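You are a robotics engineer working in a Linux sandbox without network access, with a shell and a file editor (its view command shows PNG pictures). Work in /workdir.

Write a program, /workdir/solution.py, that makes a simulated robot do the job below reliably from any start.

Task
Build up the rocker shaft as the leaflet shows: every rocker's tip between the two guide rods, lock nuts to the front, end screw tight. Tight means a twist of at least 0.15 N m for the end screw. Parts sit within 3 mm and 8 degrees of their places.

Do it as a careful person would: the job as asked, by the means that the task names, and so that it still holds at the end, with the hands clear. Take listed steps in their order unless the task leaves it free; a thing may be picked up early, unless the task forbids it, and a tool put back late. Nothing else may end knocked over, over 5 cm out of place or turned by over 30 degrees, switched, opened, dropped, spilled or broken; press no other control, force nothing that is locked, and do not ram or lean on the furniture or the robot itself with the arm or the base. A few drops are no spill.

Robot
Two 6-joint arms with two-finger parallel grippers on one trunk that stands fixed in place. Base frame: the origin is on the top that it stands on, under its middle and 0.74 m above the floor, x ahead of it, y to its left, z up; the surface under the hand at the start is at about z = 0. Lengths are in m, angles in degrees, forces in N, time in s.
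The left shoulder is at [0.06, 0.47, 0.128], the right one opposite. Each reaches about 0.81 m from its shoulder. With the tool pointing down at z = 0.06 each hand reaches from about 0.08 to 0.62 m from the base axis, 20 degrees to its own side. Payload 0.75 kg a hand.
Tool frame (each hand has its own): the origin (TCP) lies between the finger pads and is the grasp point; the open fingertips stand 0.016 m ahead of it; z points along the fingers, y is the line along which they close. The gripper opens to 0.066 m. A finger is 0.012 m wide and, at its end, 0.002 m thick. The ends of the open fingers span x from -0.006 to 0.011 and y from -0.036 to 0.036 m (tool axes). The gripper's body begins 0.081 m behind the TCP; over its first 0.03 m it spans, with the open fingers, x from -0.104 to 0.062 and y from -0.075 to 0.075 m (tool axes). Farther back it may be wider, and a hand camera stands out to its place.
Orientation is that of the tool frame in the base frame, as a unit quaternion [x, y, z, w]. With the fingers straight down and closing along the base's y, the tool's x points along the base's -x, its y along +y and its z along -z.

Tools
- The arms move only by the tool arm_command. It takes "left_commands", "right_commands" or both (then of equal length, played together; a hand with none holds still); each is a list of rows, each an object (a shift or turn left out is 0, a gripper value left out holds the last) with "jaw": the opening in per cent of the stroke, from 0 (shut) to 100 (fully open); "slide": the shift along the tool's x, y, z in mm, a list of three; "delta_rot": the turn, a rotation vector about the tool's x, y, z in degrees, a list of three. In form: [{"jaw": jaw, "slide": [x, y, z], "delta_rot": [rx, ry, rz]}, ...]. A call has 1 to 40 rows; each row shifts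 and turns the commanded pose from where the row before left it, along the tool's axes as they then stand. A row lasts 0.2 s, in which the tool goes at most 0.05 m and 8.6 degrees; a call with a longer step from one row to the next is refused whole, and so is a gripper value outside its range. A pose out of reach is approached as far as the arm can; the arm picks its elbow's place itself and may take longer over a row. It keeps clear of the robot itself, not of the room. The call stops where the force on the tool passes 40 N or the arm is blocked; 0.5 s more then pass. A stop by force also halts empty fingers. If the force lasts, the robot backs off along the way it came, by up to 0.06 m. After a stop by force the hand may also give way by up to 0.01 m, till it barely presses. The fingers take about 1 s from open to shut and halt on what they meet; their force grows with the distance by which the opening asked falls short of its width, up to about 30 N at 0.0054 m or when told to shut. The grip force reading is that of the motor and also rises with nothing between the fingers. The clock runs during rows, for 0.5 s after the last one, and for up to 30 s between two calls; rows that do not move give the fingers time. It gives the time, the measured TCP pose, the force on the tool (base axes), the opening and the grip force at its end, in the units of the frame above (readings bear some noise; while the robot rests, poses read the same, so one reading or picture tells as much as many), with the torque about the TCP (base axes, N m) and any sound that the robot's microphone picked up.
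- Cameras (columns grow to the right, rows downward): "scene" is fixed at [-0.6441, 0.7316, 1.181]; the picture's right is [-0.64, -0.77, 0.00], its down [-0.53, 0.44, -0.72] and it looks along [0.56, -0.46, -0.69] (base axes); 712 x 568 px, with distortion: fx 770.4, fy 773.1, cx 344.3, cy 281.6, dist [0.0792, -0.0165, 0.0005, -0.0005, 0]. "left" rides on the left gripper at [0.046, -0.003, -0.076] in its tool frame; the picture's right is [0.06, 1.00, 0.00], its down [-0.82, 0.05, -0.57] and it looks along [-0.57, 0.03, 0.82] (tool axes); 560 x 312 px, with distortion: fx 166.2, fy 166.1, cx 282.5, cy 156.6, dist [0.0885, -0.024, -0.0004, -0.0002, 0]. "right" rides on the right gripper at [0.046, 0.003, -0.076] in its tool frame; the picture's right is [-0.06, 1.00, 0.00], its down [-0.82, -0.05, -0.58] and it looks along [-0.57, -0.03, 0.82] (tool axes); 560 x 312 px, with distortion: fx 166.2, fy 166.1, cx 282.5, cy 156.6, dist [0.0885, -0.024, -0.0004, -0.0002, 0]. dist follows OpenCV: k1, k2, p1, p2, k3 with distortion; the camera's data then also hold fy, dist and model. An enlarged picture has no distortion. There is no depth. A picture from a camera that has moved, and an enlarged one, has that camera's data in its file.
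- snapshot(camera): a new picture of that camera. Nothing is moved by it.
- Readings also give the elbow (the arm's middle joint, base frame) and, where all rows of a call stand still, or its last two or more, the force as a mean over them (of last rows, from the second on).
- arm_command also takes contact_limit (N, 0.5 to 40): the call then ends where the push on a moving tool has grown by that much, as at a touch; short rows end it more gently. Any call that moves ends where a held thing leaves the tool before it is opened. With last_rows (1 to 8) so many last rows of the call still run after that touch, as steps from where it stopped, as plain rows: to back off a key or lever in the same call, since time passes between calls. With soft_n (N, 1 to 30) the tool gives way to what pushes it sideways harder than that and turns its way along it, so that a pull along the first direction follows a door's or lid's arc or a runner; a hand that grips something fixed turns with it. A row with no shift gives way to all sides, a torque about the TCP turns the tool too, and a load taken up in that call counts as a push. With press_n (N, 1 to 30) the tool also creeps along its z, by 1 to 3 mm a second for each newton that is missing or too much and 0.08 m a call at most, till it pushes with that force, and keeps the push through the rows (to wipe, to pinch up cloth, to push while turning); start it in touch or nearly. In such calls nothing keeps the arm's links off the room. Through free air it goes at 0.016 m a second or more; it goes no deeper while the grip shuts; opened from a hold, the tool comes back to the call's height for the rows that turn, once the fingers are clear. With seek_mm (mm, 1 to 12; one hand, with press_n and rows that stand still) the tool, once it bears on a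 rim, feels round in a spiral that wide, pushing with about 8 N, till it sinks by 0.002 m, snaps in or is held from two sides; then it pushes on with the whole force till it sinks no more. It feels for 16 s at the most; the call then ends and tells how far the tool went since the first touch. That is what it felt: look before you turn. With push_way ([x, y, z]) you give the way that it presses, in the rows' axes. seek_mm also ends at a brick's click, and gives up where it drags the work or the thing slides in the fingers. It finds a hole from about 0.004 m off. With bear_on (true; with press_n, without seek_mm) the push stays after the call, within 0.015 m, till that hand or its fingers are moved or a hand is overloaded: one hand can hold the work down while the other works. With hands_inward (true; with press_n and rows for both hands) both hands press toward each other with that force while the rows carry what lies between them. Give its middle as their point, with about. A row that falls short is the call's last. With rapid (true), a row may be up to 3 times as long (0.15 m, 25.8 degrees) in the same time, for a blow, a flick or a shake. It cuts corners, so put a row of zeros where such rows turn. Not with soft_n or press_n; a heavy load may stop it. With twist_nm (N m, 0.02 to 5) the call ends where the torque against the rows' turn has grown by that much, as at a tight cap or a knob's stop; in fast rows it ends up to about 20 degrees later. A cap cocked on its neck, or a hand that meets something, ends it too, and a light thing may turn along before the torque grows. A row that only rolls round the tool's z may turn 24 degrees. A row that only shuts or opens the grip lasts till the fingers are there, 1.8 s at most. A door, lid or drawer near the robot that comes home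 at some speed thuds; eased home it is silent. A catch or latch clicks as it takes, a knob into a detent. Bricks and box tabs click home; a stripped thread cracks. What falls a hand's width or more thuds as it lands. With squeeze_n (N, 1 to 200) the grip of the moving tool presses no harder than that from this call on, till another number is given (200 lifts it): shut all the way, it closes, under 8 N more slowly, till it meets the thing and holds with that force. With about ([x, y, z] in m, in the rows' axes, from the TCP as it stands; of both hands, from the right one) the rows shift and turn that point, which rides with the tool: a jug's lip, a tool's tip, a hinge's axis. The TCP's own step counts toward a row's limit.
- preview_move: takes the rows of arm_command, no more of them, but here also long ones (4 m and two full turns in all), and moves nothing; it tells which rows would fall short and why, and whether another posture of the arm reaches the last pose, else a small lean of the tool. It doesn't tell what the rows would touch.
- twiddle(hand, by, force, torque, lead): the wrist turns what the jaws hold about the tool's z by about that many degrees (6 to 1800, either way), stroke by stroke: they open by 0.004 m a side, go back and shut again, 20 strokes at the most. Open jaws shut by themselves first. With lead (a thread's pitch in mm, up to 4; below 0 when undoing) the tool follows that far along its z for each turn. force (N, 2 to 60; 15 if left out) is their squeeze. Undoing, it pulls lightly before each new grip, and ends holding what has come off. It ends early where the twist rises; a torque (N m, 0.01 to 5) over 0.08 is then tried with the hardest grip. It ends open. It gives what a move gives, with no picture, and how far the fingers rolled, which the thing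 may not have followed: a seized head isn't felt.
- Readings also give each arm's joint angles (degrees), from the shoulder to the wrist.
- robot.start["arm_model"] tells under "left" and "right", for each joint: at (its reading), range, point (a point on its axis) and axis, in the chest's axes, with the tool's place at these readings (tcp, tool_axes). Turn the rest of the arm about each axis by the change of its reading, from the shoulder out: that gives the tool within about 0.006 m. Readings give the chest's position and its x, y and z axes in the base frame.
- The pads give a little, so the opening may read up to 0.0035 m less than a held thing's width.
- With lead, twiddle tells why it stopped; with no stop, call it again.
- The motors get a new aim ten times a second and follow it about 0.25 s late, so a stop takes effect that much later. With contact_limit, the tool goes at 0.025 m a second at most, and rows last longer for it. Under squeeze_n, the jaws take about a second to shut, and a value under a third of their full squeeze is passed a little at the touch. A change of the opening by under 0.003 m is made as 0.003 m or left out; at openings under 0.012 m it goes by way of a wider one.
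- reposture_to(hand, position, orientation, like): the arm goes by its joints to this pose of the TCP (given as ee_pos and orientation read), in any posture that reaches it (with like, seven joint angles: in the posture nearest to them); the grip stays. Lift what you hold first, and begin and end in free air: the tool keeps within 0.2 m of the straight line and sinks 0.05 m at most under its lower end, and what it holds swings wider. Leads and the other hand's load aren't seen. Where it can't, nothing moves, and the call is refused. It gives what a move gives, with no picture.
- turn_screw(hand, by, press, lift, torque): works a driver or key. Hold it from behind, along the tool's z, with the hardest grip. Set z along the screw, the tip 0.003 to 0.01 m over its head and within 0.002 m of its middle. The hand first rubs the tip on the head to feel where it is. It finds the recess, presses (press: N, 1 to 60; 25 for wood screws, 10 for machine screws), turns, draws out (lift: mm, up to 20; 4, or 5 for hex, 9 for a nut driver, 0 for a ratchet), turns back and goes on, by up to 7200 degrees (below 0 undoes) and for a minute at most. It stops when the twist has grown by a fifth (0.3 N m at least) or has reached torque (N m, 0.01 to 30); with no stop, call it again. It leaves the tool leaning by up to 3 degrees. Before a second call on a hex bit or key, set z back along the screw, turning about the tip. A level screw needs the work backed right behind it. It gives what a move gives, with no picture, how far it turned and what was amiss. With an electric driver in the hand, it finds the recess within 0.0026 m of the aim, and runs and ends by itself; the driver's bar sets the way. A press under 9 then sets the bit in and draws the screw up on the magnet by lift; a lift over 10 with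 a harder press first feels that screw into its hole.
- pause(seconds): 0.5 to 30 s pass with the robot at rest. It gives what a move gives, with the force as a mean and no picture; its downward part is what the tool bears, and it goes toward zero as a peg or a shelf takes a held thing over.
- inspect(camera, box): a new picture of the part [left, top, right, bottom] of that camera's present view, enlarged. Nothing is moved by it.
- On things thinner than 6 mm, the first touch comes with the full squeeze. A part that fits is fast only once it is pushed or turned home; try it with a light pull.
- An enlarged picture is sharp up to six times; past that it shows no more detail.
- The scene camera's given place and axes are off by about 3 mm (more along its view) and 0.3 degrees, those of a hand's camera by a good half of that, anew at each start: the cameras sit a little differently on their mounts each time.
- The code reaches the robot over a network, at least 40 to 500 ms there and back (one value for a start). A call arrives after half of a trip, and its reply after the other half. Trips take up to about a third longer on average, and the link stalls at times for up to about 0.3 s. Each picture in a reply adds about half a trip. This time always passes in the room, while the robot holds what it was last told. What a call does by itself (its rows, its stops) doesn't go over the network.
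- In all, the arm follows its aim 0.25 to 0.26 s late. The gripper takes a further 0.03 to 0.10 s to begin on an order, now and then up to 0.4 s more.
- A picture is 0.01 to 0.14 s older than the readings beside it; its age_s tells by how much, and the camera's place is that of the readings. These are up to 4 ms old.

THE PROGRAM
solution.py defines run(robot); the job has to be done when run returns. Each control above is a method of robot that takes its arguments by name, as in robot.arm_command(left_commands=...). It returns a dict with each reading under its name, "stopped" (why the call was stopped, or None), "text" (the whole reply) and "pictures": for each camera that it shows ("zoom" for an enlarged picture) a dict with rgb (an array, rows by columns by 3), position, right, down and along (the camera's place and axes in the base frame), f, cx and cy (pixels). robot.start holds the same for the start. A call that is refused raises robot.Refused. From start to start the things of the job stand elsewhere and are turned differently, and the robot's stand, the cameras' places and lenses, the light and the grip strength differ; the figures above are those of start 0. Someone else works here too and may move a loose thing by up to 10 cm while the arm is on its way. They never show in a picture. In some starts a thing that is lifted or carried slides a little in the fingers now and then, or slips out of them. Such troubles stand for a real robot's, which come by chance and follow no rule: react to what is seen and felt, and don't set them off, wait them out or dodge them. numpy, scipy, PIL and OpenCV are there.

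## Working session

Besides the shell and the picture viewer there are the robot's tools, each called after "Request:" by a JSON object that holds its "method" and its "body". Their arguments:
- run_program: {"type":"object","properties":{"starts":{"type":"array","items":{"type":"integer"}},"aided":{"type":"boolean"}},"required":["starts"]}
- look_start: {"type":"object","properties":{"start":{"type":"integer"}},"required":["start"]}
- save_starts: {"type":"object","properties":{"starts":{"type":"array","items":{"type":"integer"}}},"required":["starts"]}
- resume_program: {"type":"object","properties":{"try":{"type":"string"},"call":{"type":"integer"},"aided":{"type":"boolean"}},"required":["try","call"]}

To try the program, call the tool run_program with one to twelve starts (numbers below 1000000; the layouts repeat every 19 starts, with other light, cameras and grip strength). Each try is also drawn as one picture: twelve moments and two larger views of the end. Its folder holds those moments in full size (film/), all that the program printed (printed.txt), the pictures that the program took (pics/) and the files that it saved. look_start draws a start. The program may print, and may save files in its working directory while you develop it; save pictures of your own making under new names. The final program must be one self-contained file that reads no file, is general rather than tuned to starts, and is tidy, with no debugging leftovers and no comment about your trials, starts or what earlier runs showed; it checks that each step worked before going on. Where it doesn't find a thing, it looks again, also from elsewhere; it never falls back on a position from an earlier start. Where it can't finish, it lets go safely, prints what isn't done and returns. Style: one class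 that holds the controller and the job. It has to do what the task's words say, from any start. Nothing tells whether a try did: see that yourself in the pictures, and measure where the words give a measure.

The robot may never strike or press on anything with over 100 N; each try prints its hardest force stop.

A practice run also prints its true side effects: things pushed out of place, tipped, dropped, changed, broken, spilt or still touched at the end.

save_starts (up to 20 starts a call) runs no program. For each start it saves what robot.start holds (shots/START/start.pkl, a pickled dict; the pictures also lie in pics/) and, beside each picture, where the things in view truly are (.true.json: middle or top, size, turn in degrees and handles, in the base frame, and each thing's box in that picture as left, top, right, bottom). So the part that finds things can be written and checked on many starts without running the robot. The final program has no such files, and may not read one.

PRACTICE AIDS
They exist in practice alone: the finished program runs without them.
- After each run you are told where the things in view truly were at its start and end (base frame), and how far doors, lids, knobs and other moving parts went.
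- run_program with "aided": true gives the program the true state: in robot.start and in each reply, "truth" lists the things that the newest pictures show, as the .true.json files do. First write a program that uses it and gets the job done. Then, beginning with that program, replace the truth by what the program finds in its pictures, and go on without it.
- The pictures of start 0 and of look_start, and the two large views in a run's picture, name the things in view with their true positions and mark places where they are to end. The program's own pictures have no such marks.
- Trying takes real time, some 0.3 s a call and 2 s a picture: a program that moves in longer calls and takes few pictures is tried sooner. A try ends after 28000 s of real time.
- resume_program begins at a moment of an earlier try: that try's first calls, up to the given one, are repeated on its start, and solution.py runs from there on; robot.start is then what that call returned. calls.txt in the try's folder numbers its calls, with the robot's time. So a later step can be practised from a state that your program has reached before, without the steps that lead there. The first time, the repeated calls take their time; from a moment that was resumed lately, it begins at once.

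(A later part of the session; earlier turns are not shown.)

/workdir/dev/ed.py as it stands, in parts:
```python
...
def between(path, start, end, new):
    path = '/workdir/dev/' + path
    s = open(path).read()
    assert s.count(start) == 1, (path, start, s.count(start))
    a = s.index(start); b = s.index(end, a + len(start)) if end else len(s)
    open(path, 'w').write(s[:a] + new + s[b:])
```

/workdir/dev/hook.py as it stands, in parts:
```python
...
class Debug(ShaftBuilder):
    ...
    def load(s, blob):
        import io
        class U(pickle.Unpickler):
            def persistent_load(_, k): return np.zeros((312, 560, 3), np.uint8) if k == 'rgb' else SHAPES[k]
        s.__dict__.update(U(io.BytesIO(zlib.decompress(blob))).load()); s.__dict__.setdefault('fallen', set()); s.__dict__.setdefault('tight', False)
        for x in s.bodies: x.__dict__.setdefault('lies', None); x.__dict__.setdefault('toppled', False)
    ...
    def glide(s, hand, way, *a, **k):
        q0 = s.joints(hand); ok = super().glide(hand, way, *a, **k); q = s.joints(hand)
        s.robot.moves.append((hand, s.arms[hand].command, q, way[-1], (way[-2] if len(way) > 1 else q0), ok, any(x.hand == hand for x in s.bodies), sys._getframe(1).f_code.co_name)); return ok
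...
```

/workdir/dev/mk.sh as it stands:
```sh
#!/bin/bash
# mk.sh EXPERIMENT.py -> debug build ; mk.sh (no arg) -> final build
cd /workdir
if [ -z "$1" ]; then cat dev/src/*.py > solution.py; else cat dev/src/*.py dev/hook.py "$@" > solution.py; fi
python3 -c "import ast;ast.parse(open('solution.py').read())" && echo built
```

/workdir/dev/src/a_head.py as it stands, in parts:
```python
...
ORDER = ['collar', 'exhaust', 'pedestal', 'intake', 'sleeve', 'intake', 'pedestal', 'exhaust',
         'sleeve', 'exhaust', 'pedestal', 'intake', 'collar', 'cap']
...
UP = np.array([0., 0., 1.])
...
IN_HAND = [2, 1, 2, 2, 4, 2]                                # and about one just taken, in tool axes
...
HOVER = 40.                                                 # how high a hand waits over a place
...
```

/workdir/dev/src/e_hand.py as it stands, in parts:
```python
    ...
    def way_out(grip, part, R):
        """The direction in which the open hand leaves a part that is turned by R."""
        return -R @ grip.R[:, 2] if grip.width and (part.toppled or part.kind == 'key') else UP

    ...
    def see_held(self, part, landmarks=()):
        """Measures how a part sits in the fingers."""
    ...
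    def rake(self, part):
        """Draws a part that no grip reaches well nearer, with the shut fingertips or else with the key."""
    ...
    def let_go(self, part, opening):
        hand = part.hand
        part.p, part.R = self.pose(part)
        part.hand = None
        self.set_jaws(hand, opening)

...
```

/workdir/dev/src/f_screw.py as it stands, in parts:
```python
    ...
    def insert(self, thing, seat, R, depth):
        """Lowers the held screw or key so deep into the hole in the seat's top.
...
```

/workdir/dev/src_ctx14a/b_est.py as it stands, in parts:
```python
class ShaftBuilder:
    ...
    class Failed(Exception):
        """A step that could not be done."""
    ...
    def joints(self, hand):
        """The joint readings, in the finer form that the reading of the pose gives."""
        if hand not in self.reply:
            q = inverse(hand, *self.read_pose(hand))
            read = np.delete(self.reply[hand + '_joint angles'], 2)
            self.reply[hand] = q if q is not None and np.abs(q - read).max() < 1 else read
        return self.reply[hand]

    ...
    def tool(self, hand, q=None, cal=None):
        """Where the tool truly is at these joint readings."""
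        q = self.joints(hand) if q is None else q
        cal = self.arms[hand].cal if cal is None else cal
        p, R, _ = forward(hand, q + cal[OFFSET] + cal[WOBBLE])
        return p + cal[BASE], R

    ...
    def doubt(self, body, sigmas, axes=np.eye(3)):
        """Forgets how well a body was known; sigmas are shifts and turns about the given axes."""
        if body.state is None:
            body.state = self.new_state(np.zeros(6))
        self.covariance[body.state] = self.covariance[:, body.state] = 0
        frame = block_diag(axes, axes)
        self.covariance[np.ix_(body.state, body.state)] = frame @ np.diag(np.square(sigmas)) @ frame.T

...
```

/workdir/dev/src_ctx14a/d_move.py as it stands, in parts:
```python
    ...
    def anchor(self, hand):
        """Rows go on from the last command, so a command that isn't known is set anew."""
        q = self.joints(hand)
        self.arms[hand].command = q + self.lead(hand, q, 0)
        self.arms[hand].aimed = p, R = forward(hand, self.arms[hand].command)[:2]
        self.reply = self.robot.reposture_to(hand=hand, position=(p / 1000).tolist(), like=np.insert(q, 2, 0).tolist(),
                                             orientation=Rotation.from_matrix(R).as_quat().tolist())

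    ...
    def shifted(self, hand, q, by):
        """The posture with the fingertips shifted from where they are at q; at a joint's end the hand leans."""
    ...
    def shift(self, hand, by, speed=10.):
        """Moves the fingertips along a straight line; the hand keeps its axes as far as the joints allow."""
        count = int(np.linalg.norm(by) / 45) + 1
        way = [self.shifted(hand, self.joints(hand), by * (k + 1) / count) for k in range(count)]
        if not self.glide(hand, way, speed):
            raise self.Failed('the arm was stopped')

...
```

```bash
cd /workdir; cat dev/hook.py; cat dev/e19.py; cat dev/e18.py; cat dev/resume.txt | cut -c1-200
```

```text
# ---- debug build only ----
import pickle, sys, time, traceback, zlib, base64
np.set_printoptions(suppress=True, linewidth=220, precision=2)


class Counter:
    def __init__(s, robot):
        s._robot = robot; s.start = robot.start; s.Refused = robot.Refused; s.n = 0; s.truth = robot.start.get('truth'); s.calls = []; s.moves = []; s.zooms = 0
    def __getattr__(s, name):
        def call(**kw):
            r = getattr(s._robot, name)(**kw); s.n += 1; s.zooms += name == 'inspect'
            s.calls.append((s.n, name, kw, {k: v for k, v in r.items() if k not in ('pictures', 'truth')}))
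            if r.get('truth'): s.truth = r['truth']
            extra = [l for l in r['text'].split('\n') if l.strip() and not l.startswith(('left_', 'right_', 'chest', 'time_s', 'left joints', 'right joints'))]
            if name not in ('inspect', 'snapshot') and (r.get('stopped') or extra) and s.loud: print(f'   [{s.n} {name}]', r.get('stopped') or '', ' | '.join(extra)[:400])
            return r
        return call
    loud = True


class Debug(ShaftBuilder):
    def __init__(s, robot):
        super().__init__(Counter(robot)); s.shots = []; s.views = []; s.states = {}
    def log(s, *a):
        print(f"[{s.robot.n} t={s.reply['time_s']:.0f} v{len(s.views)}]", *a)
    def dump(s):
        d = {k: v for k, v in s.__dict__.items() if k not in ('robot', 'shots', 'views', 'states')}
        d['reply'] = {k: v for k, v in s.reply.items() if k not in ('pictures', 'truth')}
        class P(pickle.Pickler):
            def persistent_id(_, o):
                for k, f in SHAPES.items():
                    if o is f: return k
                if isinstance(o, np.ndarray) and o.ndim == 3 and o.dtype == np.uint8: return 'rgb'
        import io; f = io.BytesIO(); P(f).dump(d); return zlib.compress(f.getvalue())
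    def load(s, blob):
        import io
        class U(pickle.Unpickler):
            def persistent_load(_, k): return np.zeros((312, 560, 3), np.uint8) if k == 'rgb' else SHAPES[k]
        s.__dict__.update(U(io.BytesIO(zlib.decompress(blob))).load()); s.__dict__.setdefault('fallen', set()); s.__dict__.setdefault('tight', False)
        for x in s.bodies: x.__dict__.setdefault('lies', None); x.__dict__.setdefault('toppled', False)
    def mark(s, tag=''):
        s.states[s.robot.n] = s.dump(); s.log('MARK', tag)
    def new_view(s, hand, picture):
        f = sys._getframe(1); names = []
        while f and len(names) < 2:
            if f.f_code.co_name not in ('photograph', 'look_at', 'new_view'): names.append(f.f_code.co_name)
            f = f.f_back
        blob = s.dump(); name = 'states%d.bin' % (len(s.shots) // 100)
        with open(name, 'ab') as f: at = f.tell(); f.write(blob)
        s.shots.append(dict(n=s.robot.n, hand=hand, blob=(name, at, len(blob)), where='<'.join(names), truth=s.robot.truth,
                            picture={**picture, 'rgb': None}, zoom=s.robot.zooms - 1))
        v = super().new_view(hand, picture); s.views.append(None); return v
    def stat(s, hand):
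        r = s.reply; return f"F={r[hand + '_ft_force']} T={r[hand + '_torque']} w={r[hand + '_gripper_width'] * 1000:.1f} g={r[hand + '_gripper_force']}"
    def err(s, hand, aim): return s.pose_error(hand, aim) / aim.weights
    def settle(s, hand, aim, *a, **k):
        n, e0 = s.robot.n, s.err(hand, aim); super().settle(hand, aim, *a, **k)
        if s.verbose and s.robot.n > n: s.log(' settle', e0, '->', s.err(hand, aim), s.robot.n - n, 'moves')
    def slide(s, hand, aim, *a, **k):
        super().slide(hand, aim, *a, **k)
        if s.verbose: s.log(' slide', aim.p, 'err', s.err(hand, aim), s.stat(hand))
    def set_jaws(s, hand, opening, **k):
        super().set_jaws(hand, opening, **k)
        if s.verbose: s.log(' jaws', opening, s.stat(hand))
    def track(s, view, bodies=None):
        found, gone = super().track(view, bodies)
        if s.verbose and bodies:
            for x in bodies:
                if x.kind != 'jig' and not (x.mounted and x.state is s.jig.state):
                    p, R = s.pose(x)
                    s.log(' track', x.kind, 'GONE' if any(x is g for g in gone) else 'ok' if any(x is g for g in found) else 'unseen', 'p', p, 'axis', np.degrees(R[:2, 2]), 'yaw %.1f' % yaw_of(R), 'agree %.2f' % s.agreement(view, x), 'inhand' * (x.hand is not None), x.p if x.hand else '', 'jig', s.jig.p[:2])
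        return found, gone
    def approach(s, plan):
        part = plan.part
        s.log('PICK' if plan.grip.width else 'RAKE %s' % plan.way, part.kind, part.p[:2], 'yaw %.0f' % yaw_of(part.R), plan.hand, 'cost %.1f' % plan.cost, plan.opening, 'lean %.0f head %.0f' % (np.degrees(np.arcsin(plan.grip.R[2, 0])), yaw_of(plan.grip.R)), plan.q)
        return super().approach(plan)
    def persist(s, step, *a):
        s.mark(step.__name__ + ' ' + ' '.join(map(str, a))); return super().persist(step, *a)
    def recover(s):
        s.log('MISHAP', sys.exc_info()[1], [f.name for f in traceback.extract_tb(sys.exc_info()[2])][1:]); return super().recover()
    def lose(s, body):
        s.log('LOSE', body.kind, s.pose(body)[0]); return super().lose(body)
    def keep(s, body, *a):
        s.log('NEW', body.kind, body.p, round(yaw_of(body.R)), 'LYING %.0f' % np.degrees(np.arccos(body.R[2, 2])) if body.lies else ''); return super().keep(body, *a)
    def upside_down(s, view, part):
        r = super().upside_down(view, part); s.log('FACE', part.kind, 'upside down' if r else r); return r
    def let_go(s, part, opening):
        if part.toppled: s.log('LAND', part.kind, s.pose(part)[0], 'z axis', s.pose(part)[1][:, 2], 'tool lean %.0f' % lean_of(s.tool(part.hand)[1]))
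        return super().let_go(part, opening)
    def reach_under(s, lift):
        s.log('LIFT', lift); return super().reach_under(lift)
    def match(s, *a, **k):
        r = super().match(*a, **k); s.score = r[0]; return r
    def roll(s, hand, angle):
        ok = super().roll(hand, angle)
        if abs(angle) == 12: s.log(' roll J6 %.1f twist %.2f w %.1f' % (s.joints(hand)[5], s.twist(hand), s.opening(hand)))
        return ok
    def gauge_screw(s, screw, hand):
        super().gauge_screw(screw, hand); s.log('GAUGE z %.2f yaw %.1f' % (screw.p[2], yaw_of(screw.R) % 60), s.true('end screw'))
    def put_down(s, part):
        s.log('PUT DOWN'); return super().put_down(part)
    def glide(s, hand, way, *a, **k):
        q0 = s.joints(hand); ok = super().glide(hand, way, *a, **k); q = s.joints(hand)
        s.robot.moves.append((hand, s.arms[hand].command, q, way[-1], (way[-2] if len(way) > 1 else q0), ok, any(x.hand == hand for x in s.bodies), sys._getframe(1).f_code.co_name)); return ok
    def nudge(s, hand, aim, learn=True):
        super().nudge(hand, aim, learn)
        if s.verbose and sys._getframe(1).f_code.co_name != 'settle': s.log(' nudge z %.1f' % (aim.p + aim.R @ aim.point)[2], 'err', s.err(hand, aim), s.stat(hand))
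    verbose = True
    def scene(s, name, point, half=60):
        if 'scam' not in s.__dict__: s.scam = {k: v for k, v in (s.robot.start.get('pictures', {}).get('scene') or s.robot.snapshot(camera='scene')['pictures']['scene']).items() if k != 'rgb'}
        c = s.scam; v = np.array([c['right'], c['down'], c['along']]) @ (np.array(point) / 1000 - c['position'])
        u = v[:2] / v[2] * c['f'] + [c['cx'], c['cy']]
        p = s.robot.inspect(camera='scene', box=[int(x) for x in (u[0] - half, u[1] - half * .8, u[0] + half, u[1] + half * .8)])['pictures']['zoom']
        cv2.imwrite(name + '.png', p['rgb'][:, :, ::-1])
    def true(s, *names):
        return [(t['name'][-5:], (np.array(t['centre']) * 1000).tolist(), t['yaw'], t['tilt']) for t in s.robot.truth or [] if t['name'] in names]
    def save(s):
        s.states[s.robot.n] = s.dump()
        pickle.dump(dict(shots=s.shots, states=s.states, calls=s.robot.calls, moves=s.robot.moves, start={k: v for k, v in s.robot.start.items() if k != 'pictures'}), open('rec.pkl', 'wb'))


def run(robot):
    if 'RESUME' in globals():
        b = Debug.__new__(Debug); b.robot = Counter(robot); b.shots = []; b.views = []; b.states = {}
        n, blob = RESUME[min(RESUME, key=lambda t: abs(t - robot.start['time_s']))]
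        b.load(base64.b85decode(blob)); b.robot.n = n; b.__dict__.pop('verbose', 0)
    else:
        b = Debug(robot)
    try:
        main(b)
    except Exception:
        traceback.print_exc(file=sys.stdout)
    b.save()
    print('\n' * 1500)


def main(b):
    steps = []
    if len(b.stack) < 14:
        steps = [(b.mount, 14), (b.check_seat,)]
    else:
        steps = [(b.put_key_back,)]
    for step in steps + [(b.clear_hands,)]:
        b.persist(*step)
    b.log('DONE')


def main(b):
    for step in (b.set_key, b.tighten, b.put_key_back, b.clear_hands):
        b.persist(step)
    b.log('DONE')


RESUME = {904.7: (575, 'c$~Dnc|6ul_c(6f_njnL$iDAp?0dFUi0oV0vW2uDQXwQ%Dj_Kng@k5=Bq3`FAzQYDvPAUluKRjE&+_}{_s2aiuj_g@=giDGXWr*r=gc|N8L}&}R7Ahq$qcb1@?g&(zsQWg9w|dY1A~G*Ju)nk$U;3MLNn~RNr{L;ef>S1L)7`zWEG`VX
```

```bash
cd /workdir; for s in 124 126 127 128 130 131 133; do echo "== $s"; awk '/MARK tighten/{f=1} f{print} /MARK clear_hands/{exit}' runs/047_start$s/printed.txt | grep -v "stops so far" | grep -E "roll J6|track key|PICK" | cut -c1-150 | awk '/roll J6/{r[++n]=$0; next} {if(n){for(i=(n>3?n-2:1);i<=n;i++)print r[i]; n=0}; print}' | head -14; done
```

```text
== 124
[766 t=1256 v223]  track key ok p [200.5   57.46 267.95] axis [0.12 1.24] yaw 159.2 agree 0.94   jig [200.51  57.42]
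[788 t=1283 v223]  roll J6 -141.2 twist 0.11 w 22.0
[789 t=1285 v223]  roll J6 -153.1 twist 0.11 w 23.0
[790 t=1286 v223]  roll J6 -165.1 twist 0.17 w 23.0
[793 t=1290 v224]  track key ok p [200.57  57.34 265.31] axis [0.5 0.9] yaw -32.0 agree 0.95   jig [200.51  57.42]
[795 t=1299 v225]  track key ok p [200.53  57.43 265.83] axis [1.02 0.77] yaw -32.3 agree 0.95   jig [200.51  57.42]
[804 t=1312 v225]  roll J6 4.2 twist 0.33 w 23.4
[805 t=1314 v225]  roll J6 -7.7 twist 0.48 w 24.1
[806 t=1315 v225]  roll J6 -19.0 twist 0.78 w 24.9
[809 t=1318 v226]  track key ok p [200.41  57.5  264.27] axis [ 1.51 -1.1 ] yaw -57.7 agree 0.84   jig [200.51  57.42]
[809 t=1318 v226] PICK key [200.41  57.5 ] yaw -58 right cost 12.7 42.6 lean -24 head 26 [ 72.34   0.36  83.44   5.5   41.66 -68.49]
[815 t=1339 v227]  track key ok p [200.37  57.5  265.33] axis [ 1.28 -0.69] yaw -57.4 agree 0.61   jig [200.51  57.41]
[817 t=1341 v228]  track key ok p [200.39  57.31 265.54] axis [ 1.16 -0.41] yaw -57.1 agree 0.64   jig [200.51  57.42]
[821 t=1346 v229]  track key ok p [201.63  57.85 278.06] axis [-0.06  1.73] yaw -59.1 agree 0.79 inhand [20.62 53.51 64.07] jig [200.51  57.42]
== 126
[834 t=1648 v244]  track key ok p [196.37  53.3  267.27] axis [-0.29 -0.2 ] yaw -67.7 agree 0.93   jig [196.38  53.31]
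[849 t=1669 v244]  roll J6 -142.2 twist 0.17 w 22.0
[850 t=1670 v244]  roll J6 -154.3 twist 0.09 w 22.0
[851 t=1672 v244]  roll J6 -166.2 twist 0.14 w 22.0
[854 t=1675 v245]  track key ok p [196.46  53.26 265.75] axis [0.65 0.06] yaw 141.4 agree 0.95   jig [196.38  53.31]
[856 t=1685 v246]  track key ok p [196.45  53.22 268.6 ] axis [0.43 0.26] yaw 141.2 agree 0.95   jig [196.38  53.31]
[874 t=1711 v246]  roll J6 -137.3 twist 0.10 w 22.4
[875 t=1713 v246]  roll J6 -149.5 twist 0.00 w 22.0
[876 t=1714 v246]  roll J6 -160.8 twist 0.24 w 22.8
[879 t=1718 v247]  track key ok p [196.5   53.26 265.57] axis [-0.21  0.24] yaw -28.7 agree 0.98   jig [196.38  53.31]
[881 t=1728 v248]  track key ok p [196.48  53.29 266.82] axis [ 0.85 -0.49] yaw -28.9 agree 0.95   jig [196.38  53.31]
[888 t=1740 v248]  roll J6 4.9 twist 0.40 w 23.9
[889 t=1741 v248]  roll J6 -6.7 twist 0.57 w 24.3
[890 t=1742 v248]  roll J6 -18.4 twist 0.78 w 25.1
== 127
[836 t=1373 v253]  track key ok p [142.06  -7.4  270.15] axis [-0.28 -1.09] yaw 64.5 agree 0.83   jig [142.05  -7.41]
[864 t=1404 v253]  roll J6 134.3 twist 0.07 w 22.0
[865 t=1405 v253]  roll J6 146.2 twist 0.07 w 22.0
[866 t=1406 v253]  roll J6 158.2 twist 0.15 w 22.1
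[869 t=1410 v254]  track key ok p [142.04  -7.38 270.01] axis [-0.37  0.85] yaw 122.8 agree 0.85   jig [142.05  -7.41]
[871 t=1419 v255]  track key ok p [142.08  -7.48 268.13] axis [-0.48 -0.45] yaw 122.4 agree 0.99   jig [142.05  -7.41]
[877 t=1428 v255]  roll J6 -11.4 twist 0.28 w 22.7
[878 t=1429 v255]  roll J6 -0.1 twist 0.39 w 23.4
[879 t=1431 v255]  roll J6 11.8 twist 0.68 w 24.8
[882 t=1434 v256]  track key ok p [142.06  -7.52 266.56] axis [-0.36  0.38] yaw 96.0 agree 0.85   jig [142.05  -7.4 ]
[882 t=1434 v256] PICK key [142.06  -7.52] yaw 96 left cost 13.1 42.6 lean -21 head 22 [60.94  8.11 70.85 46.19 82.43 -6.28]
[887 t=1450 v257]  track key ok p [141.65  -7.45 267.2 ] axis [0.07 0.02] yaw 95.8 agree 0.69   jig [142.07  -7.41]
[889 t=1452 v258]  track key ok p [141.62  -7.51 267.25] axis [0.16 0.05] yaw 95.7 agree 0.73   jig [142.07  -7.4 ]
[894 t=1458 v259]  track key ok p [141.43  -8.06 288.45] axis [-1.23 -0.35] yaw 94.2 agree 0.69 inhand [13.96 54.68 68.36] jig [142.07  -7.4 ]
== 128
[823 t=1426 v248]  track key ok p [194.93  50.34 268.15] axis [-0.62 -0.21] yaw -86.6 agree 0.93   jig [194.94  50.44]
[852 t=1462 v248]  roll J6 -135.4 twist 0.11 w 21.7
[853 t=1463 v248]  roll J6 -147.4 twist 0.10 w 21.7
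[854 t=1464 v248]  roll J6 -159.4 twist 0.07 w 21.7
[857 t=1468 v249]  track key ok p [194.95  50.4  268.06] axis [-1.34 -0.53] yaw -33.3 agree 0.92   jig [194.94  50.44]
[859 t=1477 v250]  track key ok p [194.84  50.49 266.13] axis [-0.89 -0.51] yaw -33.6 agree 0.96   jig [194.94  50.44]
[872 t=1494 v250]  roll J6 -46.4 twist 0.26 w 23.2
[873 t=1496 v250]  roll J6 -58.0 twist 0.44 w 24.5
[874 t=1498 v250]  roll J6 -69.7 twist 0.78 w 25.3
[877 t=1501 v251]  track key ok p [194.93  50.45 266.1 ] axis [-0.6  -0.35] yaw -108.5 agree 0.93   jig [194.94  50.44]
[877 t=1501 v251] PICK key [194.93  50.45] yaw -109 right cost 13.2 42.6 lean -21 head -22 [58.08 15.46 60.65 48.24 78.32 -0.05]
[883 t=1521 v252]  track key ok p [194.88  50.64 267.22] axis [-0.19 -0.13] yaw -108.1 agree 0.81   jig [194.94  50.43]
[885 t=1523 v253]  track key ok p [194.92  50.61 267.27] axis [-0.17 -0.08] yaw -107.9 agree 0.77   jig [194.94  50.43]
[890 t=1530 v254]  track key ok p [194.12  53.01 285.45] axis [-0.66  0.51] yaw -108.5 agree 0.71 inhand [ 14.39 -53.99  68.57] jig [194.94  50.43]
== 130
[724 t=1127 v201]  track key ok p [246.58   4.13 265.74] axis [-0.42 -0.5 ] yaw -83.9 agree 0.99   jig [246.59   4.13]
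[754 t=1160 v201]  roll J6 -138.0 twist 0.11 w 21.6
[755 t=1161 v201]  roll J6 -150.0 twist 0.12 w 22.0
[756 t=1162 v201]  roll J6 -161.6 twist 0.22 w 22.3
[759 t=1166 v202]  track key ok p [246.64   4.12 265.21] axis [-0.57 -0.17] yaw -36.4 agree 0.98   jig [246.59   4.13]
[761 t=1175 v203]  track key ok p [246.66   4.14 266.66] axis [-0.2  -0.28] yaw -36.7 agree 0.99   jig [246.59   4.14]
[770 t=1187 v203]  roll J6 -2.4 twist 0.13 w 22.0
[771 t=1189 v203]  roll J6 -13.7 twist 0.48 w 23.8
[772 t=1190 v203]  roll J6 -25.2 twist 0.73 w 24.1
[775 t=1194 v204]  track key ok p [246.48   4.16 264.92] axis [-1.44 -1.24] yaw -64.0 agree 0.72   jig [246.6    4.14]
[775 t=1194 v204] PICK key [246.48   4.16] yaw -64 right cost 5.5 36 lean -35 head -0 [ 57.4   18.94  46.23  28.83  90.52 -52.13]
[779 t=1212 v205]  track key ok p [246.65   4.54 266.  ] axis [-1.62 -0.92] yaw -63.8 agree 0.50   jig [246.6    4.13]
[781 t=1214 v206]  track key ok p [246.78   4.58 266.12] axis [-1.76 -0.84] yaw -63.6 agree 0.59   jig [246.59   4.13]
[788 t=1222 v207]  track key ok p [244.68  10.44 265.16] axis [-1.78  0.96] yaw -62.5 agree 0.93 inhand [39.35 -1.82 81.63] jig [246.59   4.13]
== 131
[691 t=1133 v202]  track key ok p [201.08  56.45 266.86] axis [ 0.47 -0.03] yaw 111.5 agree 0.99   jig [201.11  56.36]
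[706 t=1152 v202]  roll J6 -142.7 twist 0.13 w 21.9
[707 t=1153 v202]  roll J6 -154.8 twist 0.14 w 21.6
[708 t=1154 v202]  roll J6 -166.4 twist 0.16 w 22.1
[711 t=1157 v203]  track key ok p [201.21  56.34 264.37] axis [ 2.85 -0.12] yaw -32.9 agree 0.94   jig [201.11  56.37]
[714 t=1168 v204]  track key ok p [201.22  56.38 268.09] axis [1.08 1.41] yaw -33.2 agree 0.88   jig [201.1   56.36]
[721 t=1178 v204]  roll J6 -10.6 twist 0.32 w 23.7
[722 t=1180 v204]  roll J6 -22.2 twist 0.55 w 24.4
[723 t=1181 v204]  roll J6 -34.0 twist 0.75 w 25.5
[726 t=1184 v205]  track key ok p [200.99  56.46 266.17] axis [ 0.29 -0.54] yaw -69.4 agree 0.93   jig [201.11  56.36]
[726 t=1184 v205] PICK key [200.99  56.46] yaw -69 right cost 6.2 36 lean -40 head -0 [ 64.59  20.71  46.    27.54  83.5  -43.61]
[730 t=1203 v206]  track key ok p [200.9   56.6  267.31] axis [ 0.35 -0.24] yaw -69.2 agree 0.99   jig [201.11  56.35]
[732 t=1205 v207]  track key ok p [200.85  56.73 267.32] axis [ 0.39 -0.37] yaw -69.1 agree 1.00   jig [201.11  56.35]
[738 t=1212 v208]  track key ok p [200.22  59.22 283.68] axis [ 0.41 -1.23] yaw -68.9 agree 0.97 inhand [48.77 -0.4  74.22] jig [201.11  56.35]
== 133
[756 t=1367 v221]  track key ok p [149.17   8.18 269.93] axis [ 0.21 -0.15] yaw -61.2 agree 0.91   jig [149.3   8. ]
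[774 t=1391 v221]  roll J6 -137.5 twist 0.14 w 22.0
[775 t=1392 v221]  roll J6 -149.6 twist 0.16 w 22.0
[776 t=1393 v221]  roll J6 -161.6 twist 0.14 w 22.0
[779 t=1397 v222]  track key ok p [149.38   7.93 266.  ] axis [-0.84  0.15] yaw 131.9 agree 0.94   jig [149.3   8. ]
[781 t=1406 v223]  track key ok p [149.36   7.99 267.18] axis [ 0.3  -0.62] yaw 131.4 agree 0.95   jig [149.3   8. ]
[799 t=1430 v223]  roll J6 -78.3 twist 0.31 w 23.1
[800 t=1432 v223]  roll J6 -90.2 twist 0.35 w 24.2
[801 t=1433 v223]  roll J6 -101.6 twist 0.68 w 25.1
[804 t=1437 v224]  track key ok p [149.2    7.9  270.44] axis [0.64 0.67] yaw 29.0 agree 0.81   jig [149.3    8.01]
[804 t=1437 v224] PICK key [149.2   7.9] yaw 29 right cost 15.2 42.6 lean -11 head 169 [73.56 -3.45 81.3  18.98 60.01 46.51]
[810 t=1457 v225]  track key ok p [149.15   7.77 267.92] axis [0.55 0.02] yaw 29.7 agree 0.87   jig [149.31   8.01]
[812 t=1460 v226]  track key ok p [149.18   7.78 267.78] axis [0.54 0.03] yaw 29.9 agree 0.79   jig [149.3    8.02]
[816 t=1466 v227]  track key ok p [150.68   9.6  286.93] axis [ 0.21 -0.85] yaw 30.7 agree 0.72 inhand [ -0.92 -53.43  67.65] jig [149.3    8.02]
```

```bash
cd /workdir; cat > /tmp/j.py <<'E'
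import pickle, numpy as np
np.set_printoptions(suppress=True, linewidth=220, precision=1)
import sys
for run, lo, hi in (('050_start130', 775, 811), ('047_start130', 783, 795)):
    r = pickle.load(open(f'/workdir/runs/{run}/rec.pkl','rb')) if False else None
    import os
    p = f'/workdir/runs/{run}/rec.pkl'
    if not os.path.exists(p): p = f'/workdir/runs/{run}/files/rec.pkl'
    r = pickle.load(open(p,'rb'))
    for n, name, kw, rep in r['calls']:
        if lo <= n <= hi:
            print(n, name, np.array(rep.get('right_ee_pos', [0,0,0]))*1000, rep.get('right_ft_force'), rep.get('right_joint angles'), rep.get('stopped'))
    for s in r['shots']:
        if lo-2 <= s['n'] <= hi:
            print(s['n'], [(t['name'][-5:], np.array(t['centre'])*1000, t['yaw'], t['tilt']) for t in s['truth'] or [] if t['name'] in ('hex key','end screw') or 'key' in t['name']])
E
python3 /tmp/j.py; ls runs/050_start130 | head
```

```text
776 arm_command [ 223.6 -359.   343.2] [0.0, 0.5, -0.5] [11.9, -33.5, 0.0, 100.8, 22.9, 104.6, 110.1] None
777 reposture_to [ 223.4 -359.   343.1] [-1.2, 1.2, -1.4] [11.9, -33.5, 0.0, 100.8, 22.9, 104.7, 110.1] None
778 arm_command [256.8 -18.6 391.8] [-5.0, -9.0, -6.7] [54.8, 21.0, 0.0, 35.7, 30.1, 98.8, -49.7] None
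779 inspect [0 0 0] None None None
780 arm_command [250.4  -5.5 371.9] [10.5, 13.6, 12.4] [56.7, 20.1, 0.0, 41.4, 28.8, 94.3, -51.4] None
781 inspect [0 0 0] None None None
782 arm_command [248.1   3.1 361. ] [2.4, 2.8, 6.4] [57.6, 20.2, 0.0, 43.6, 28.3, 91.9, -51.4] None
783 arm_command [247.7   3.  357.3] [-6.2, -13.1, -5.4] [57.8, 20.6, 0.0, 43.4, 28.0, 92.5, -51.4] None
784 arm_command [248.7   6.4 357.7] [-11.5, -19.9, -24.5] [58.0, 25.7, 0.0, 34.0, 27.8, 98.9, -48.4] None
785 reposture_to [248.7   6.4 357.8] [6.1, 8.7, 6.7] [58.0, 25.7, 0.0, 34.0, 27.8, 98.9, -48.4] None
786 arm_command [249.    6.3 357.8] [-5.3, -7.7, -6.7] [58.0, 25.7, 0.0, 33.9, 27.7, 99.0, -48.3] None
787 arm_command [249.    5.9 357.9] [10.1, 14.1, 13.1] [58.0, 25.6, 0.0, 34.0, 27.6, 99.0, -48.2] None
788 arm_command [250.8   8.  358.2] [-13.7, -20.0, -25.2] [58.0, 29.1, 0.0, 27.5, 28.0, 102.8, -45.9] None
789 reposture_to [250.9   7.9 358.3] [4.0, 4.0, -0.3] [57.9, 29.0, 0.0, 27.7, 28.1, 102.7, -45.9] None
790 arm_command [251.2   8.2 358.3] [10.6, 14.1, 11.8] [57.9, 28.9, 0.0, 27.9, 28.1, 102.4, -45.9] None
791 arm_command [250.6   7.8 358.3] [-9.9, -14.2, -12.6] [58.1, 28.9, 0.0, 27.9, 27.7, 102.6, -45.9] None
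792 arm_command [251.9   8.  358.5] [0.7, -0.5, -11.5] [57.9, 28.6, 0.0, 28.4, 27.8, 102.0, -45.4] None
793 reposture_to [251.9   8.  358.6] [5.7, 9.1, 6.2] [57.9, 28.7, 0.0, 28.3, 27.9, 102.1, -45.3] None
794 arm_command [252.    7.2 359. ] [2.5, 1.7, 0.3] [57.8, 28.8, 0.0, 28.0, 27.9, 102.4, -45.1] None
795 arm_command [252.1   7.4 359.1] [11.4, 14.6, 12.6] [57.8, 28.8, 0.0, 28.0, 27.9, 102.3, -45.1] None
796 arm_command [252.1   7.4 359.1] [10.2, 13.8, 9.9] [57.8, 28.8, 0.0, 28.0, 27.9, 102.3, -45.1] None
797 arm_command [252.9   7.3 359.1] [7.3, 10.2, 9.8] [57.6, 27.7, 0.0, 30.3, 28.3, 100.8, -44.7] stopped in row 9 (right hand): the force on the tool passed its limit at 40 N (the readings are from after the stop); the commanded pose is now the measured one
798 arm_command [252.5   6.3 359.2] [-8.2, -12.9, -8.3] [57.6, 27.9, 0.0, 29.8, 28.2, 101.4, -44.8] None
799 inspect [0 0 0] None None None
800 reposture_to [252.5   6.4 359.3] [-1.8, -1.5, -2.8] [57.6, 28.0, 0.0, 29.5, 28.2, 101.5, -44.7] None
801 arm_command [262.9 -14.1 353.4] [-7.7, -7.6, -3.2] [53.4, 19.9, 0.0, 46.2, 33.3, 94.0, -59.6] stopped in row 7 (right hand): the force on the tool passed its limit at 40 N (the readings are from after the stop); the commanded pose is now the measured one
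802 arm_command [261.8 -13.9 353.7] [-8.8, -10.8, -6.1] [53.5, 19.9, 0.0, 46.2, 33.3, 94.1, -59.5] None
803 arm_command [261.7 -13.9 353.7] [-8.9, -10.1, -5.1] [53.5, 19.9, 0.0, 46.1, 33.3, 94.2, -59.5] None
804 inspect [0 0 0] None None None
805 reposture_to [261.3 -14.  354. ] [1.0, 2.6, 0.6] [53.5, 20.0, 0.0, 45.9, 33.3, 94.4, -59.4] None
806 arm_command [266.6 -29.4 347.3] [-7.4, -13.7, -5.7] [50.9, 14.8, 0.0, 56.4, 35.9, 89.4, -69.0] stopped in row 6 (right hand): the force on the tool passed its limit at 40 N (the readings are from after the stop); the commanded pose is now the measured one
807 arm_command [266.5 -29.1 347.6] [-7.0, -15.5, -6.1] [51.0, 14.9, 0.0, 56.1, 35.9, 89.5, -68.8] None
808 arm_command [266.5 -29.  347.7] [-8.1, -13.4, -5.5] [51.0, 14.9, 0.0, 56.1, 35.9, 89.5, -68.8] None
809 inspect [0 0 0] None None None
810 reposture_to [266.5 -29.1 348.2] [-4.8, -5.8, -3.2] [51.0, 14.9, 0.0, 56.0, 35.8, 89.6, -68.8] None
811 arm_command [ 361.3 -368.4  130.9] [8.1, 2.1, -0.3] [3.2, -2.1, 0.0, 115.5, 26.2, 73.9, -118.0] None
779 [('screw', array([250.,   5., 260.]), 150.0, 0), ('x key', array([248.,   7., 310.]), -60.0, 4)]
781 [('screw', array([250.,   5., 260.]), 150.0, 0), ('x key', array([248.,   7., 310.]), -60.0, 4)]
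799 [('screw', array([250.,   5., 260.]), 150.0, 0), ('x key', array([250.,   8., 311.]), -64.0, 4)]
804 [('screw', array([250.,   5., 260.]), 150.0, 0), ('x key', array([254.,  -1., 311.]), -60.0, 11)]
809 [('screw', array([250.,   5., 260.]), 154.0, 0), ('x key', array([253.,  -5., 311.]), -55.0, 15)]
783 arm_command [248.4   3.9 352.9] [-6.7, -10.7, -8.4] [57.6, 20.4, 0.0, 44.7, 28.4, 91.8, -52.2] None
784 arm_command [247.4   2.5 361.6] [6.1, 7.2, 4.1] [57.7, 20.0, 0.0, 43.8, 28.3, 91.9, -51.9] None
785 arm_command [246.6   1.9 360.4] [9.9, 15.0, 10.5] [57.7, 19.7, 0.0, 44.5, 28.3, 91.7, -51.9] None
786 arm_command [246.7   0.7 360.5] [2.1, 2.3, 0.2] [57.6, 19.6, 0.0, 44.4, 28.1, 91.9, -51.6] None
787 arm_command [248.5   4.3 361.1] [-11.6, -18.3, -22.5] [57.9, 24.2, 0.0, 36.1, 27.9, 97.5, -48.9] None
788 inspect [0 0 0] None None None
789 arm_command [253.5  -9.7 361.4] [-8.3, -12.9, -6.4] [56.4, 23.3, 0.0, 37.1, 28.5, 99.7, -50.7] stopped in row 4 (right hand): the force on the tool passed its limit at 40 N (the readings are from after the stop); the commanded pose is now the measured one
790 arm_command [253.9  -9.3 361.6] [-7.4, -13.6, -6.4] [56.4, 23.4, 0.0, 36.9, 28.4, 99.7, -50.6] None
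791 reposture_to [254.   -9.2 361.6] [-5.1, -7.6, -5.1] [56.4, 23.4, 0.0, 36.9, 28.3, 99.6, -50.6] None
792 arm_command [251.   -9.4 396. ] [0.0, 1.9, 1.9] [56.2, 26.0, 0.0, 26.0, 30.0, 103.2, -46.4] None
793 arm_command [251.   -9.4 396. ] [0.5, 1.4, 1.3] [56.2, 26.0, 0.0, 26.0, 30.0, 103.2, -46.4] None
794 inspect [0 0 0] None None None
795 arm_command [ 359.  -373.1  139.2] [9.2, 2.8, 0.2] [0.4, 0.3, 0.0, 112.6, 28.6, 80.8, -119.5] None
781 [('screw', array([250.,   5., 260.]), 150.0, 0), ('x key', array([248.,   7., 310.]), -60.0, 4)]
788 [('screw', array([250.,   5., 260.]), 150.0, 0), ('x key', array([248.,   7., 310.]), -62.0, 5)]
794 [('screw', array([250.,   5., 260.]), 150.0, 0), ('x key', array([248.,   3., 345.]), -64.0, 10)]
calls.txt
film
film.png
pics
printed.txt
rec.pkl
solution.py
states0.bin
```

```bash
cd /workdir/dev; cat > /tmp/p.py <<'E'
import sys; sys.path.insert(0, '/workdir/dev')
from ed import *
between('src/e_hand.py', "        p, R = self.tool(hand)\n        rise, part.mounted", "    def rake(self, part):", '''        (p, R), mounted = self.tool(hand), part.mounted
        part.came_from, part.mounted = Record(p=part.p, R=part.R, opening=plan.opening), False
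        part.hand, part.p, part.R = hand, (part.p - p) @ R, R.T @ part.R
        part.p[1] -= (part.p + part.R @ grip.point)[1]
        self.doubt(part, IN_HAND)
        if not self.draw_up(hand, p[2] + (20 if mounted else HOVER), 10 if part.kind in ORDER else 5):
            self.let_go(part, plan.opening)
            part.p, part.R, part.mounted = part.came_from.p, part.came_from.R, mounted
            self.shift(hand, self.way_out(grip, part, part.R) * HOVER)
            raise self.Failed(f'the {part.kind} does not come up')
        part.spurned = []
        self.see_held(part)

    def draw_up(self, hand, z, speed):
        """Lifts the hand to that height, if it can.

        A load that jams in its hole leans the way the pull draws the hand, so the next pull starts across from that.
        """
        for _ in range(3):
            q, start = self.joints(hand), self.tool(hand)[0]
            self.shift(hand, (z - start[2]) * UP, speed)
            end = self.tool(hand)[0]
            if end[2] > z - 12:
                return True
            aside = (end - start) * [1, 1, 0]
            back = (end[2] - start[2]) * UP - 4 * aside / (np.linalg.norm(aside) + 0.1)
            self.anchor(hand)
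            self.glide(hand, [self.shifted(hand, q, back)], 3, False)
        return False

''')
E
cat ed.py; python3 /tmp/p.py; grep -n "def pick" -A48 src/e_hand.py | tail -38; awk 'length>120' src/*.py
```

```text
def sub(path, old, new, count=1):
    path = '/workdir/dev/' + path
    s = open(path).read()
    assert s.count(old) >= 1, (path, old)
    if count == 1: assert s.count(old) == 1, (path, old, s.count(old))
    open(path, 'w').write(s.replace(old, new))
def between(path, start, end, new):
    path = '/workdir/dev/' + path
    s = open(path).read()
    assert s.count(start) == 1, (path, start, s.count(start))
    a = s.index(start); b = s.index(end, a + len(start)) if end else len(s)
    open(path, 'w').write(s[:a] + new + s[b:])
347-        (p, R), mounted = self.tool(hand), part.mounted
348-        part.came_from, part.mounted = Record(p=part.p, R=part.R, opening=plan.opening), False
349-        part.hand, part.p, part.R = hand, (part.p - p) @ R, R.T @ part.R
350-        part.p[1] -= (part.p + part.R @ grip.point)[1]
351-        self.doubt(part, IN_HAND)
352-        if not self.draw_up(hand, p[2] + (20 if mounted else HOVER), 10 if part.kind in ORDER else 5):
353-            self.let_go(part, plan.opening)
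354-            part.p, part.R, part.mounted = part.came_from.p, part.came_from.R, mounted
355-            self.shift(hand, self.way_out(grip, part, part.R) * HOVER)
356-            raise self.Failed(f'the {part.kind} does not come up')
357-        part.spurned = []
358-        self.see_held(part)
359-
360-    def draw_up(self, hand, z, speed):
361-        """Lifts the hand to that height, if it can.
362-
363-        A load that jams in its hole leans the way the pull draws the hand, so the next pull starts across from that.
364-        """
365-        for _ in range(3):
366-            q, start = self.joints(hand), self.tool(hand)[0]
367-            self.shift(hand, (z - start[2]) * UP, speed)
368-            end = self.tool(hand)[0]
369-            if end[2] > z - 12:
370-                return True
371-            aside = (end - start) * [1, 1, 0]
372-            back = (end[2] - start[2]) * UP - 4 * aside / (np.linalg.norm(aside) + 0.1)
373-            self.anchor(hand)
374-            self.glide(hand, [self.shifted(hand, q, back)], 3, False)
375-        return False
376-
377-    def rake(self, part):
378-        """Draws a part that no grip reaches well nearer, with the shut fingertips or else with the key."""
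379-        def with_key(hand, grip):
380-            hooks = self.hooks(part, (5 * UP - grip.p) @ grip.R, lean_of(grip.R) - np.arange(15, 51, 5))
381-            return self.raking_plan(part, hooks, [hand])
382-
383-        plan = self.can_rake(part)
384-        if not plan and part.kind in ORDER:
```

```bash
cd /workdir/dev; ./mk.sh dev/resume.txt dev/e19.py
```

```text
built
```

Request:
{"method": "resume_program", "body": {"try": "047_start130", "call": 775, "aided": true}}

```text
start 130: the program ran to its end; ended at 1263 s after 39 calls; force stops 0; side effects: none; picture: runs/051_start130/film.png
truly, at the start (base frame, m): thrust collar middle [0.15, -0.005, 0.005], turned -119.0 degrees; exhaust rocker middle [0.074, 0.184, 0.008], turned -116.0 degrees; shaft pedestal middle [0.092, -0.095, 0.01], turned -84.0 degrees; intake rocker middle [0.087, 0.083, 0.008], turned -102.0 degrees; spacer sleeve middle [0.079, -0.257, 0.01], turned -69.0 degrees; intake rocker middle [0.208, 0.153, 0.008], turned -115.0 degrees; shaft pedestal middle [0.171, -0.184, 0.01], turned -94.0 degrees; exhaust rocker middle [0.195, 0.283, 0.008], turned -96.0 degrees; spacer sleeve middle [0.17, -0.238, 0.01], turned -98.0 degrees; exhaust rocker middle [0.253, 0.252, 0.008], turned -97.0 degrees; shaft pedestal middle [0.48, -0.109, 0.01], turned -58.0 degrees; intake rocker middle [0.375, 0.079, 0.008], turned -85.0 degrees; thrust collar middle [0.226, -0.126, 0.005], turned -108.0 degrees; shaft end cap middle [0.275, -0.21, 0.006], turned -52.0 degrees; end screw middle [0.29, -0.388, 0.031], turned -68.0 degrees; hex key middle [0.355, -0.361, 0.048], turned -68.0 degrees
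truly, at the end (base frame, m): thrust collar middle [0.25, 0.005, 0.247], turned -108.0 degrees; exhaust rocker middle [0.249, -0.001, 0.198], turned -90.0 degrees; shaft pedestal middle [0.257, 0.005, 0.216], turned -90.0 degrees; intake rocker middle [0.249, -0.001, 0.234], turned -90.0 degrees; spacer sleeve middle [0.25, 0.005, 0.18], turned 167.0 degrees; intake rocker middle [0.249, -0.001, 0.09], turned -85.0 degrees; shaft pedestal middle [0.257, 0.005, 0.144], turned -92.0 degrees; exhaust rocker middle [0.249, -0.001, 0.162], turned -89.0 degrees; spacer sleeve middle [0.25, 0.005, 0.108], turned 127.0 degrees; exhaust rocker middle [0.249, -0.001, 0.054], turned -86.0 degrees; shaft pedestal middle [0.257, 0.005, 0.072], turned -91.0 degrees; intake rocker middle [0.249, -0.001, 0.126], turned -90.0 degrees; thrust collar middle [0.25, 0.005, 0.041], turned 150.0 degrees; shaft end cap middle [0.25, 0.005, 0.259], turned 166.0 degrees; end screw middle [0.25, 0.005, 0.26], turned 150.0 degrees; hex key middle [0.35, -0.361, 0.048], turned -66.0 degrees
.00   jig [246.59   4.13]
[804 t=1243 v10]  jaws 0 F=[-0.6, 0.5, 2.4] T=[-0.06, -0.01, -0.08] w=15.5 g=7.3
[805 t=1244 v10]  nudge z 25.5 err [-2.2   0.86 -2.46  0.08  0.04 -0.7 ] F=[-8.5, -1.1, -1.1] T=[0.02, 0.17, 0.01] w=15.5 g=7.2
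[806 t=1246 v10]  nudge z 19.0 err [-2.47  0.64 -2.14 -0.12 -0.67 -1.52] F=[-8.8, -0.3, -0.5] T=[-0.13, -0.02, -0.16] w=15.5 g=7.7
[807 t=1247 v10]  nudge z 12.5 err [-0.81  0.29 -2.94  0.3   0.09 -0.92] F=[9.0, -0.6, -1.6] T=[0.0, 0.11, 0.01] w=15.5 g=7.1
[808 t=1249 v10]  nudge z 6.0 err [ 2.82 -0.25  0.13  0.17 -0.98 -1.68] F=[-1.6, -1.2, 0.5] T=[-0.07, -0.1, -0.14] w=15.5 g=7.2
[809 t=1250 v10]  jaws 36 F=[1.1, -0.4, 2.4] T=[-0.05, -0.07, -0.12] w=35.6 g=0.0
[811 t=1252 v11]  track key ok p [ 349.9  -361.33    5.48] axis [-0.06 -0.45] yaw -66.1 agree 0.97   jig [246.59   4.13]
[811 t=1252 v11]  track block ok p [ 350.34 -361.09   -0.02] axis [ 0. -0.] yaw -67.6 agree 0.89   jig [246.59   4.13]
[811 t=1252 v11] MARK clear_hands 
[814 t=1263 v11] DONE
```

```bash
cd /workdir; head -16 runs/051_start130/printed.txt | cut -c1-200; sed -i "s/(('050_start130', 775, 811), ('047_start130', 783, 795))/(('051_start130', 782, 792),)/" /tmp/j.py; python3 /tmp/j.py
```

```text
[775 t=1194 v0] MARK put_key_back 
[775 t=1194 v0] PICK key [246.48   4.16] yaw -64 right cost 5.5 36 lean -35 head -0 [ 57.4   18.94  46.23  28.83  90.52 -52.13]
[779 t=1212 v1]  track key ok p [246.65   4.55 266.27] axis [-1.72 -0.76] yaw -63.8 agree 0.51   jig [246.6    4.13]
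[780 t=1213 v1]  slide [249.79  -9.18 365.53] err [-0.07 -0.31  0.32 -0.1  -0.13  0.21] F=[10.6, 15.8, 12.8] T=[-0.12, 0.13, 0.03] w=35.6 g=0.0
[781 t=1213 v2]  track key ok p [246.74   4.54 266.32] axis [-1.77 -0.68] yaw -63.6 agree 0.50   jig [246.6    4.13]
[782 t=1215 v2]  slide [246.72  -1.97 354.53] err [ 0.45  1.2  -3.73 -0.05  0.2  -0.07] F=[7.3, 11.6, 10.0] T=[-0.11, 0.16, -0.01] w=35.6 g=0.0
[783 t=1216 v2]  settle [ 0.34  1.46 -4.14 -0.05  0.2  -0.07] -> [-0.05  0.39  0.32  0.08 -0.07  0.  ] 1 moves
[784 t=1218 v2]  jaws 0 F=[10.5, 15.3, 9.6] T=[-0.11, 0.13, 0.0] w=15.1 g=33.1
[789 t=1225 v3]  track key ok p [246.64   5.49 290.44] axis [-2.99 -0.56] yaw -63.0 agree 0.93 inhand [42.81 -0.67 74.93] jig [246.6    4.13]
[791 t=1231 v4]  track block ok p [ 349.95 -361.22   -0.01] axis [ 0. -0.] yaw -67.8 agree 1.00   jig [246.59   4.13]
[792 t=1231 v5]  track key ok p [ 353.29 -358.74   52.06] axis [-0.36 -0.16] yaw -67.8 agree 0.99 inhand [42.64 -0.62 75.15] jig [246.59   4.13]
[792 t=1231 v5]  track block ok p [ 349.95 -361.22   -0.01] axis [0. 0.] yaw -67.8 agree 1.00   jig [246.59   4.13]
[793 t=1233 v5]  settle [-3.34 -2.48 -0.08 -0.16  0.36  0.12] -> [ 0.13 -0.93  0.09 -0.43  0.06  0.39] 1 moves
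[794 t=1233 v6]  track key ok p [ 349.64 -360.39   51.93] axis [ 0.01 -0.42] yaw -68.2 agree 1.00 inhand [42.6  -0.56 75.18] jig [246.59   4.13]
[794 t=1233 v6]  track block ok p [ 349.96 -361.21   -0.01] axis [0. 0.] yaw -67.7 agree 1.00   jig [246.59   4.13]
[795 t=1233 v7]  track key ok p [ 349.53 -360.48   52.05] axis [ 0.07 -0.32] yaw -68.1 agree 1.00 inhand [42.65 -0.42 75.16] jig [246.59   4.13]
782 arm_command [247.2   1.4 364.3] [7.3, 11.6, 10.0] [57.6, 20.2, 0.0, 42.8, 28.2, 92.7, -51.5] None
783 arm_command [247.7   2.5 359.8] [9.0, 15.1, 11.1] [57.6, 20.2, 0.0, 43.8, 28.2, 92.1, -51.8] None
784 arm_command [247.4   2.  359.5] [10.5, 15.3, 9.6] [57.7, 19.8, 0.0, 44.4, 28.1, 91.7, -52.0] None
785 arm_command [248.4   5.9 359.7] [-11.8, -18.6, -21.2] [57.9, 25.0, 0.0, 35.0, 28.1, 98.1, -49.3] None
786 reposture_to [248.4   5.9 359.8] [9.3, 13.3, 11.5] [57.9, 24.8, 0.0, 35.4, 28.1, 97.8, -49.3] None
787 arm_command [247.2   0.8 359.9] [9.8, 18.4, 9.5] [57.5, 19.3, 0.0, 45.2, 28.3, 91.3, -52.6] None
788 arm_command [246.9   0.3 382.5] [-9.8, -13.8, -13.4] [57.5, 22.3, 0.0, 35.6, 28.7, 96.4, -49.4] None
789 inspect [0 0 0] None None None
790 arm_command [ 359.6 -369.8  137.2] [9.6, 0.9, -0.3] [-1.4, 0.9, 0.0, 113.9, 33.0, 80.4, -122.8] None
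791 inspect [0 0 0] None None None
792 inspect [0 0 0] None None None
781 [('screw', array([250.,   5., 260.]), 150.0, 0), ('x key', array([248.,   7., 310.]), -60.0, 4)]
789 [('screw', array([250.,   5., 260.]), 150.0, 0), ('x key', array([247.,   6., 333.]), -63.0, 4)]
791 [('screw', array([250.,   5., 260.]), 150.0, 0), ('x key', array([ 356., -359.,   95.]), -68.0, 2)]
792 [('screw', array([250.,   5., 260.]), 150.0, 0), ('x key', array([ 356., -359.,   95.]), -68.0, 2)]
```

```bash
cd /workdir/dev; cp -r src src_ctx15a; ./mk.sh; cat mk.sh; python3 -m pyflakes ../solution.py 2>&1 | head; timeout 500 python3 mock.py 3 11 16 2>&1 | tail -12; ./mk.sh; tail -5 ../solution.py; wc ../solution.py
```

```text
built
#!/bin/bash
# mk.sh EXPERIMENT.py -> debug build ; mk.sh (no arg) -> final build
cd /workdir
if [ -z "$1" ]; then cat dev/src/*.py > solution.py; else cat dev/src/*.py dev/hook.py "$@" > solution.py; fi
python3 -c "import ast;ast.parse(open('solution.py').read())" && echo built
python3.13: No module named pyflakes
== 11
   staged exhaust [203. 363.] [245. 225.]
   staged exhaust [ 60. 278.] [245. 225.]
   staged sleeve [  -2. -115.] [ 270. -100.]
   raked exhaust [-18.07 192.77   0.  ] [ 95.15 258.14   0.  ] 
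   staged pedestal [  92. -152.] [ 270. -100.]
   pick key [152.  60.] 14 22.6
The rocker shaft is built up and its end screw is tight.
   t 1303 calls 517 pics 193 get_bearings:49/1 mount:863/20 check_seat:6/0 set_screw:43/1 run_screw_down:131/0 set_key:59/1 tighten:79/1 put_key_back:66/1 clear_hands:6/0
== 16
The rocker shaft is built up and its end screw is tight.
   t 1135 calls 467 pics 166 get_bearings:52/1 mount:708/17 check_seat:6/0 set_screw:40/1 run_screw_down:131/0 set_key:45/1 tighten:88/1 put_key_back:55/1 clear_hands:10/0
built
            print(f'The hands are not clear: {mishap}.')


def run(robot):
    ShaftBuilder(robot).build()
  2370  14944 122988 ../solution.py
```

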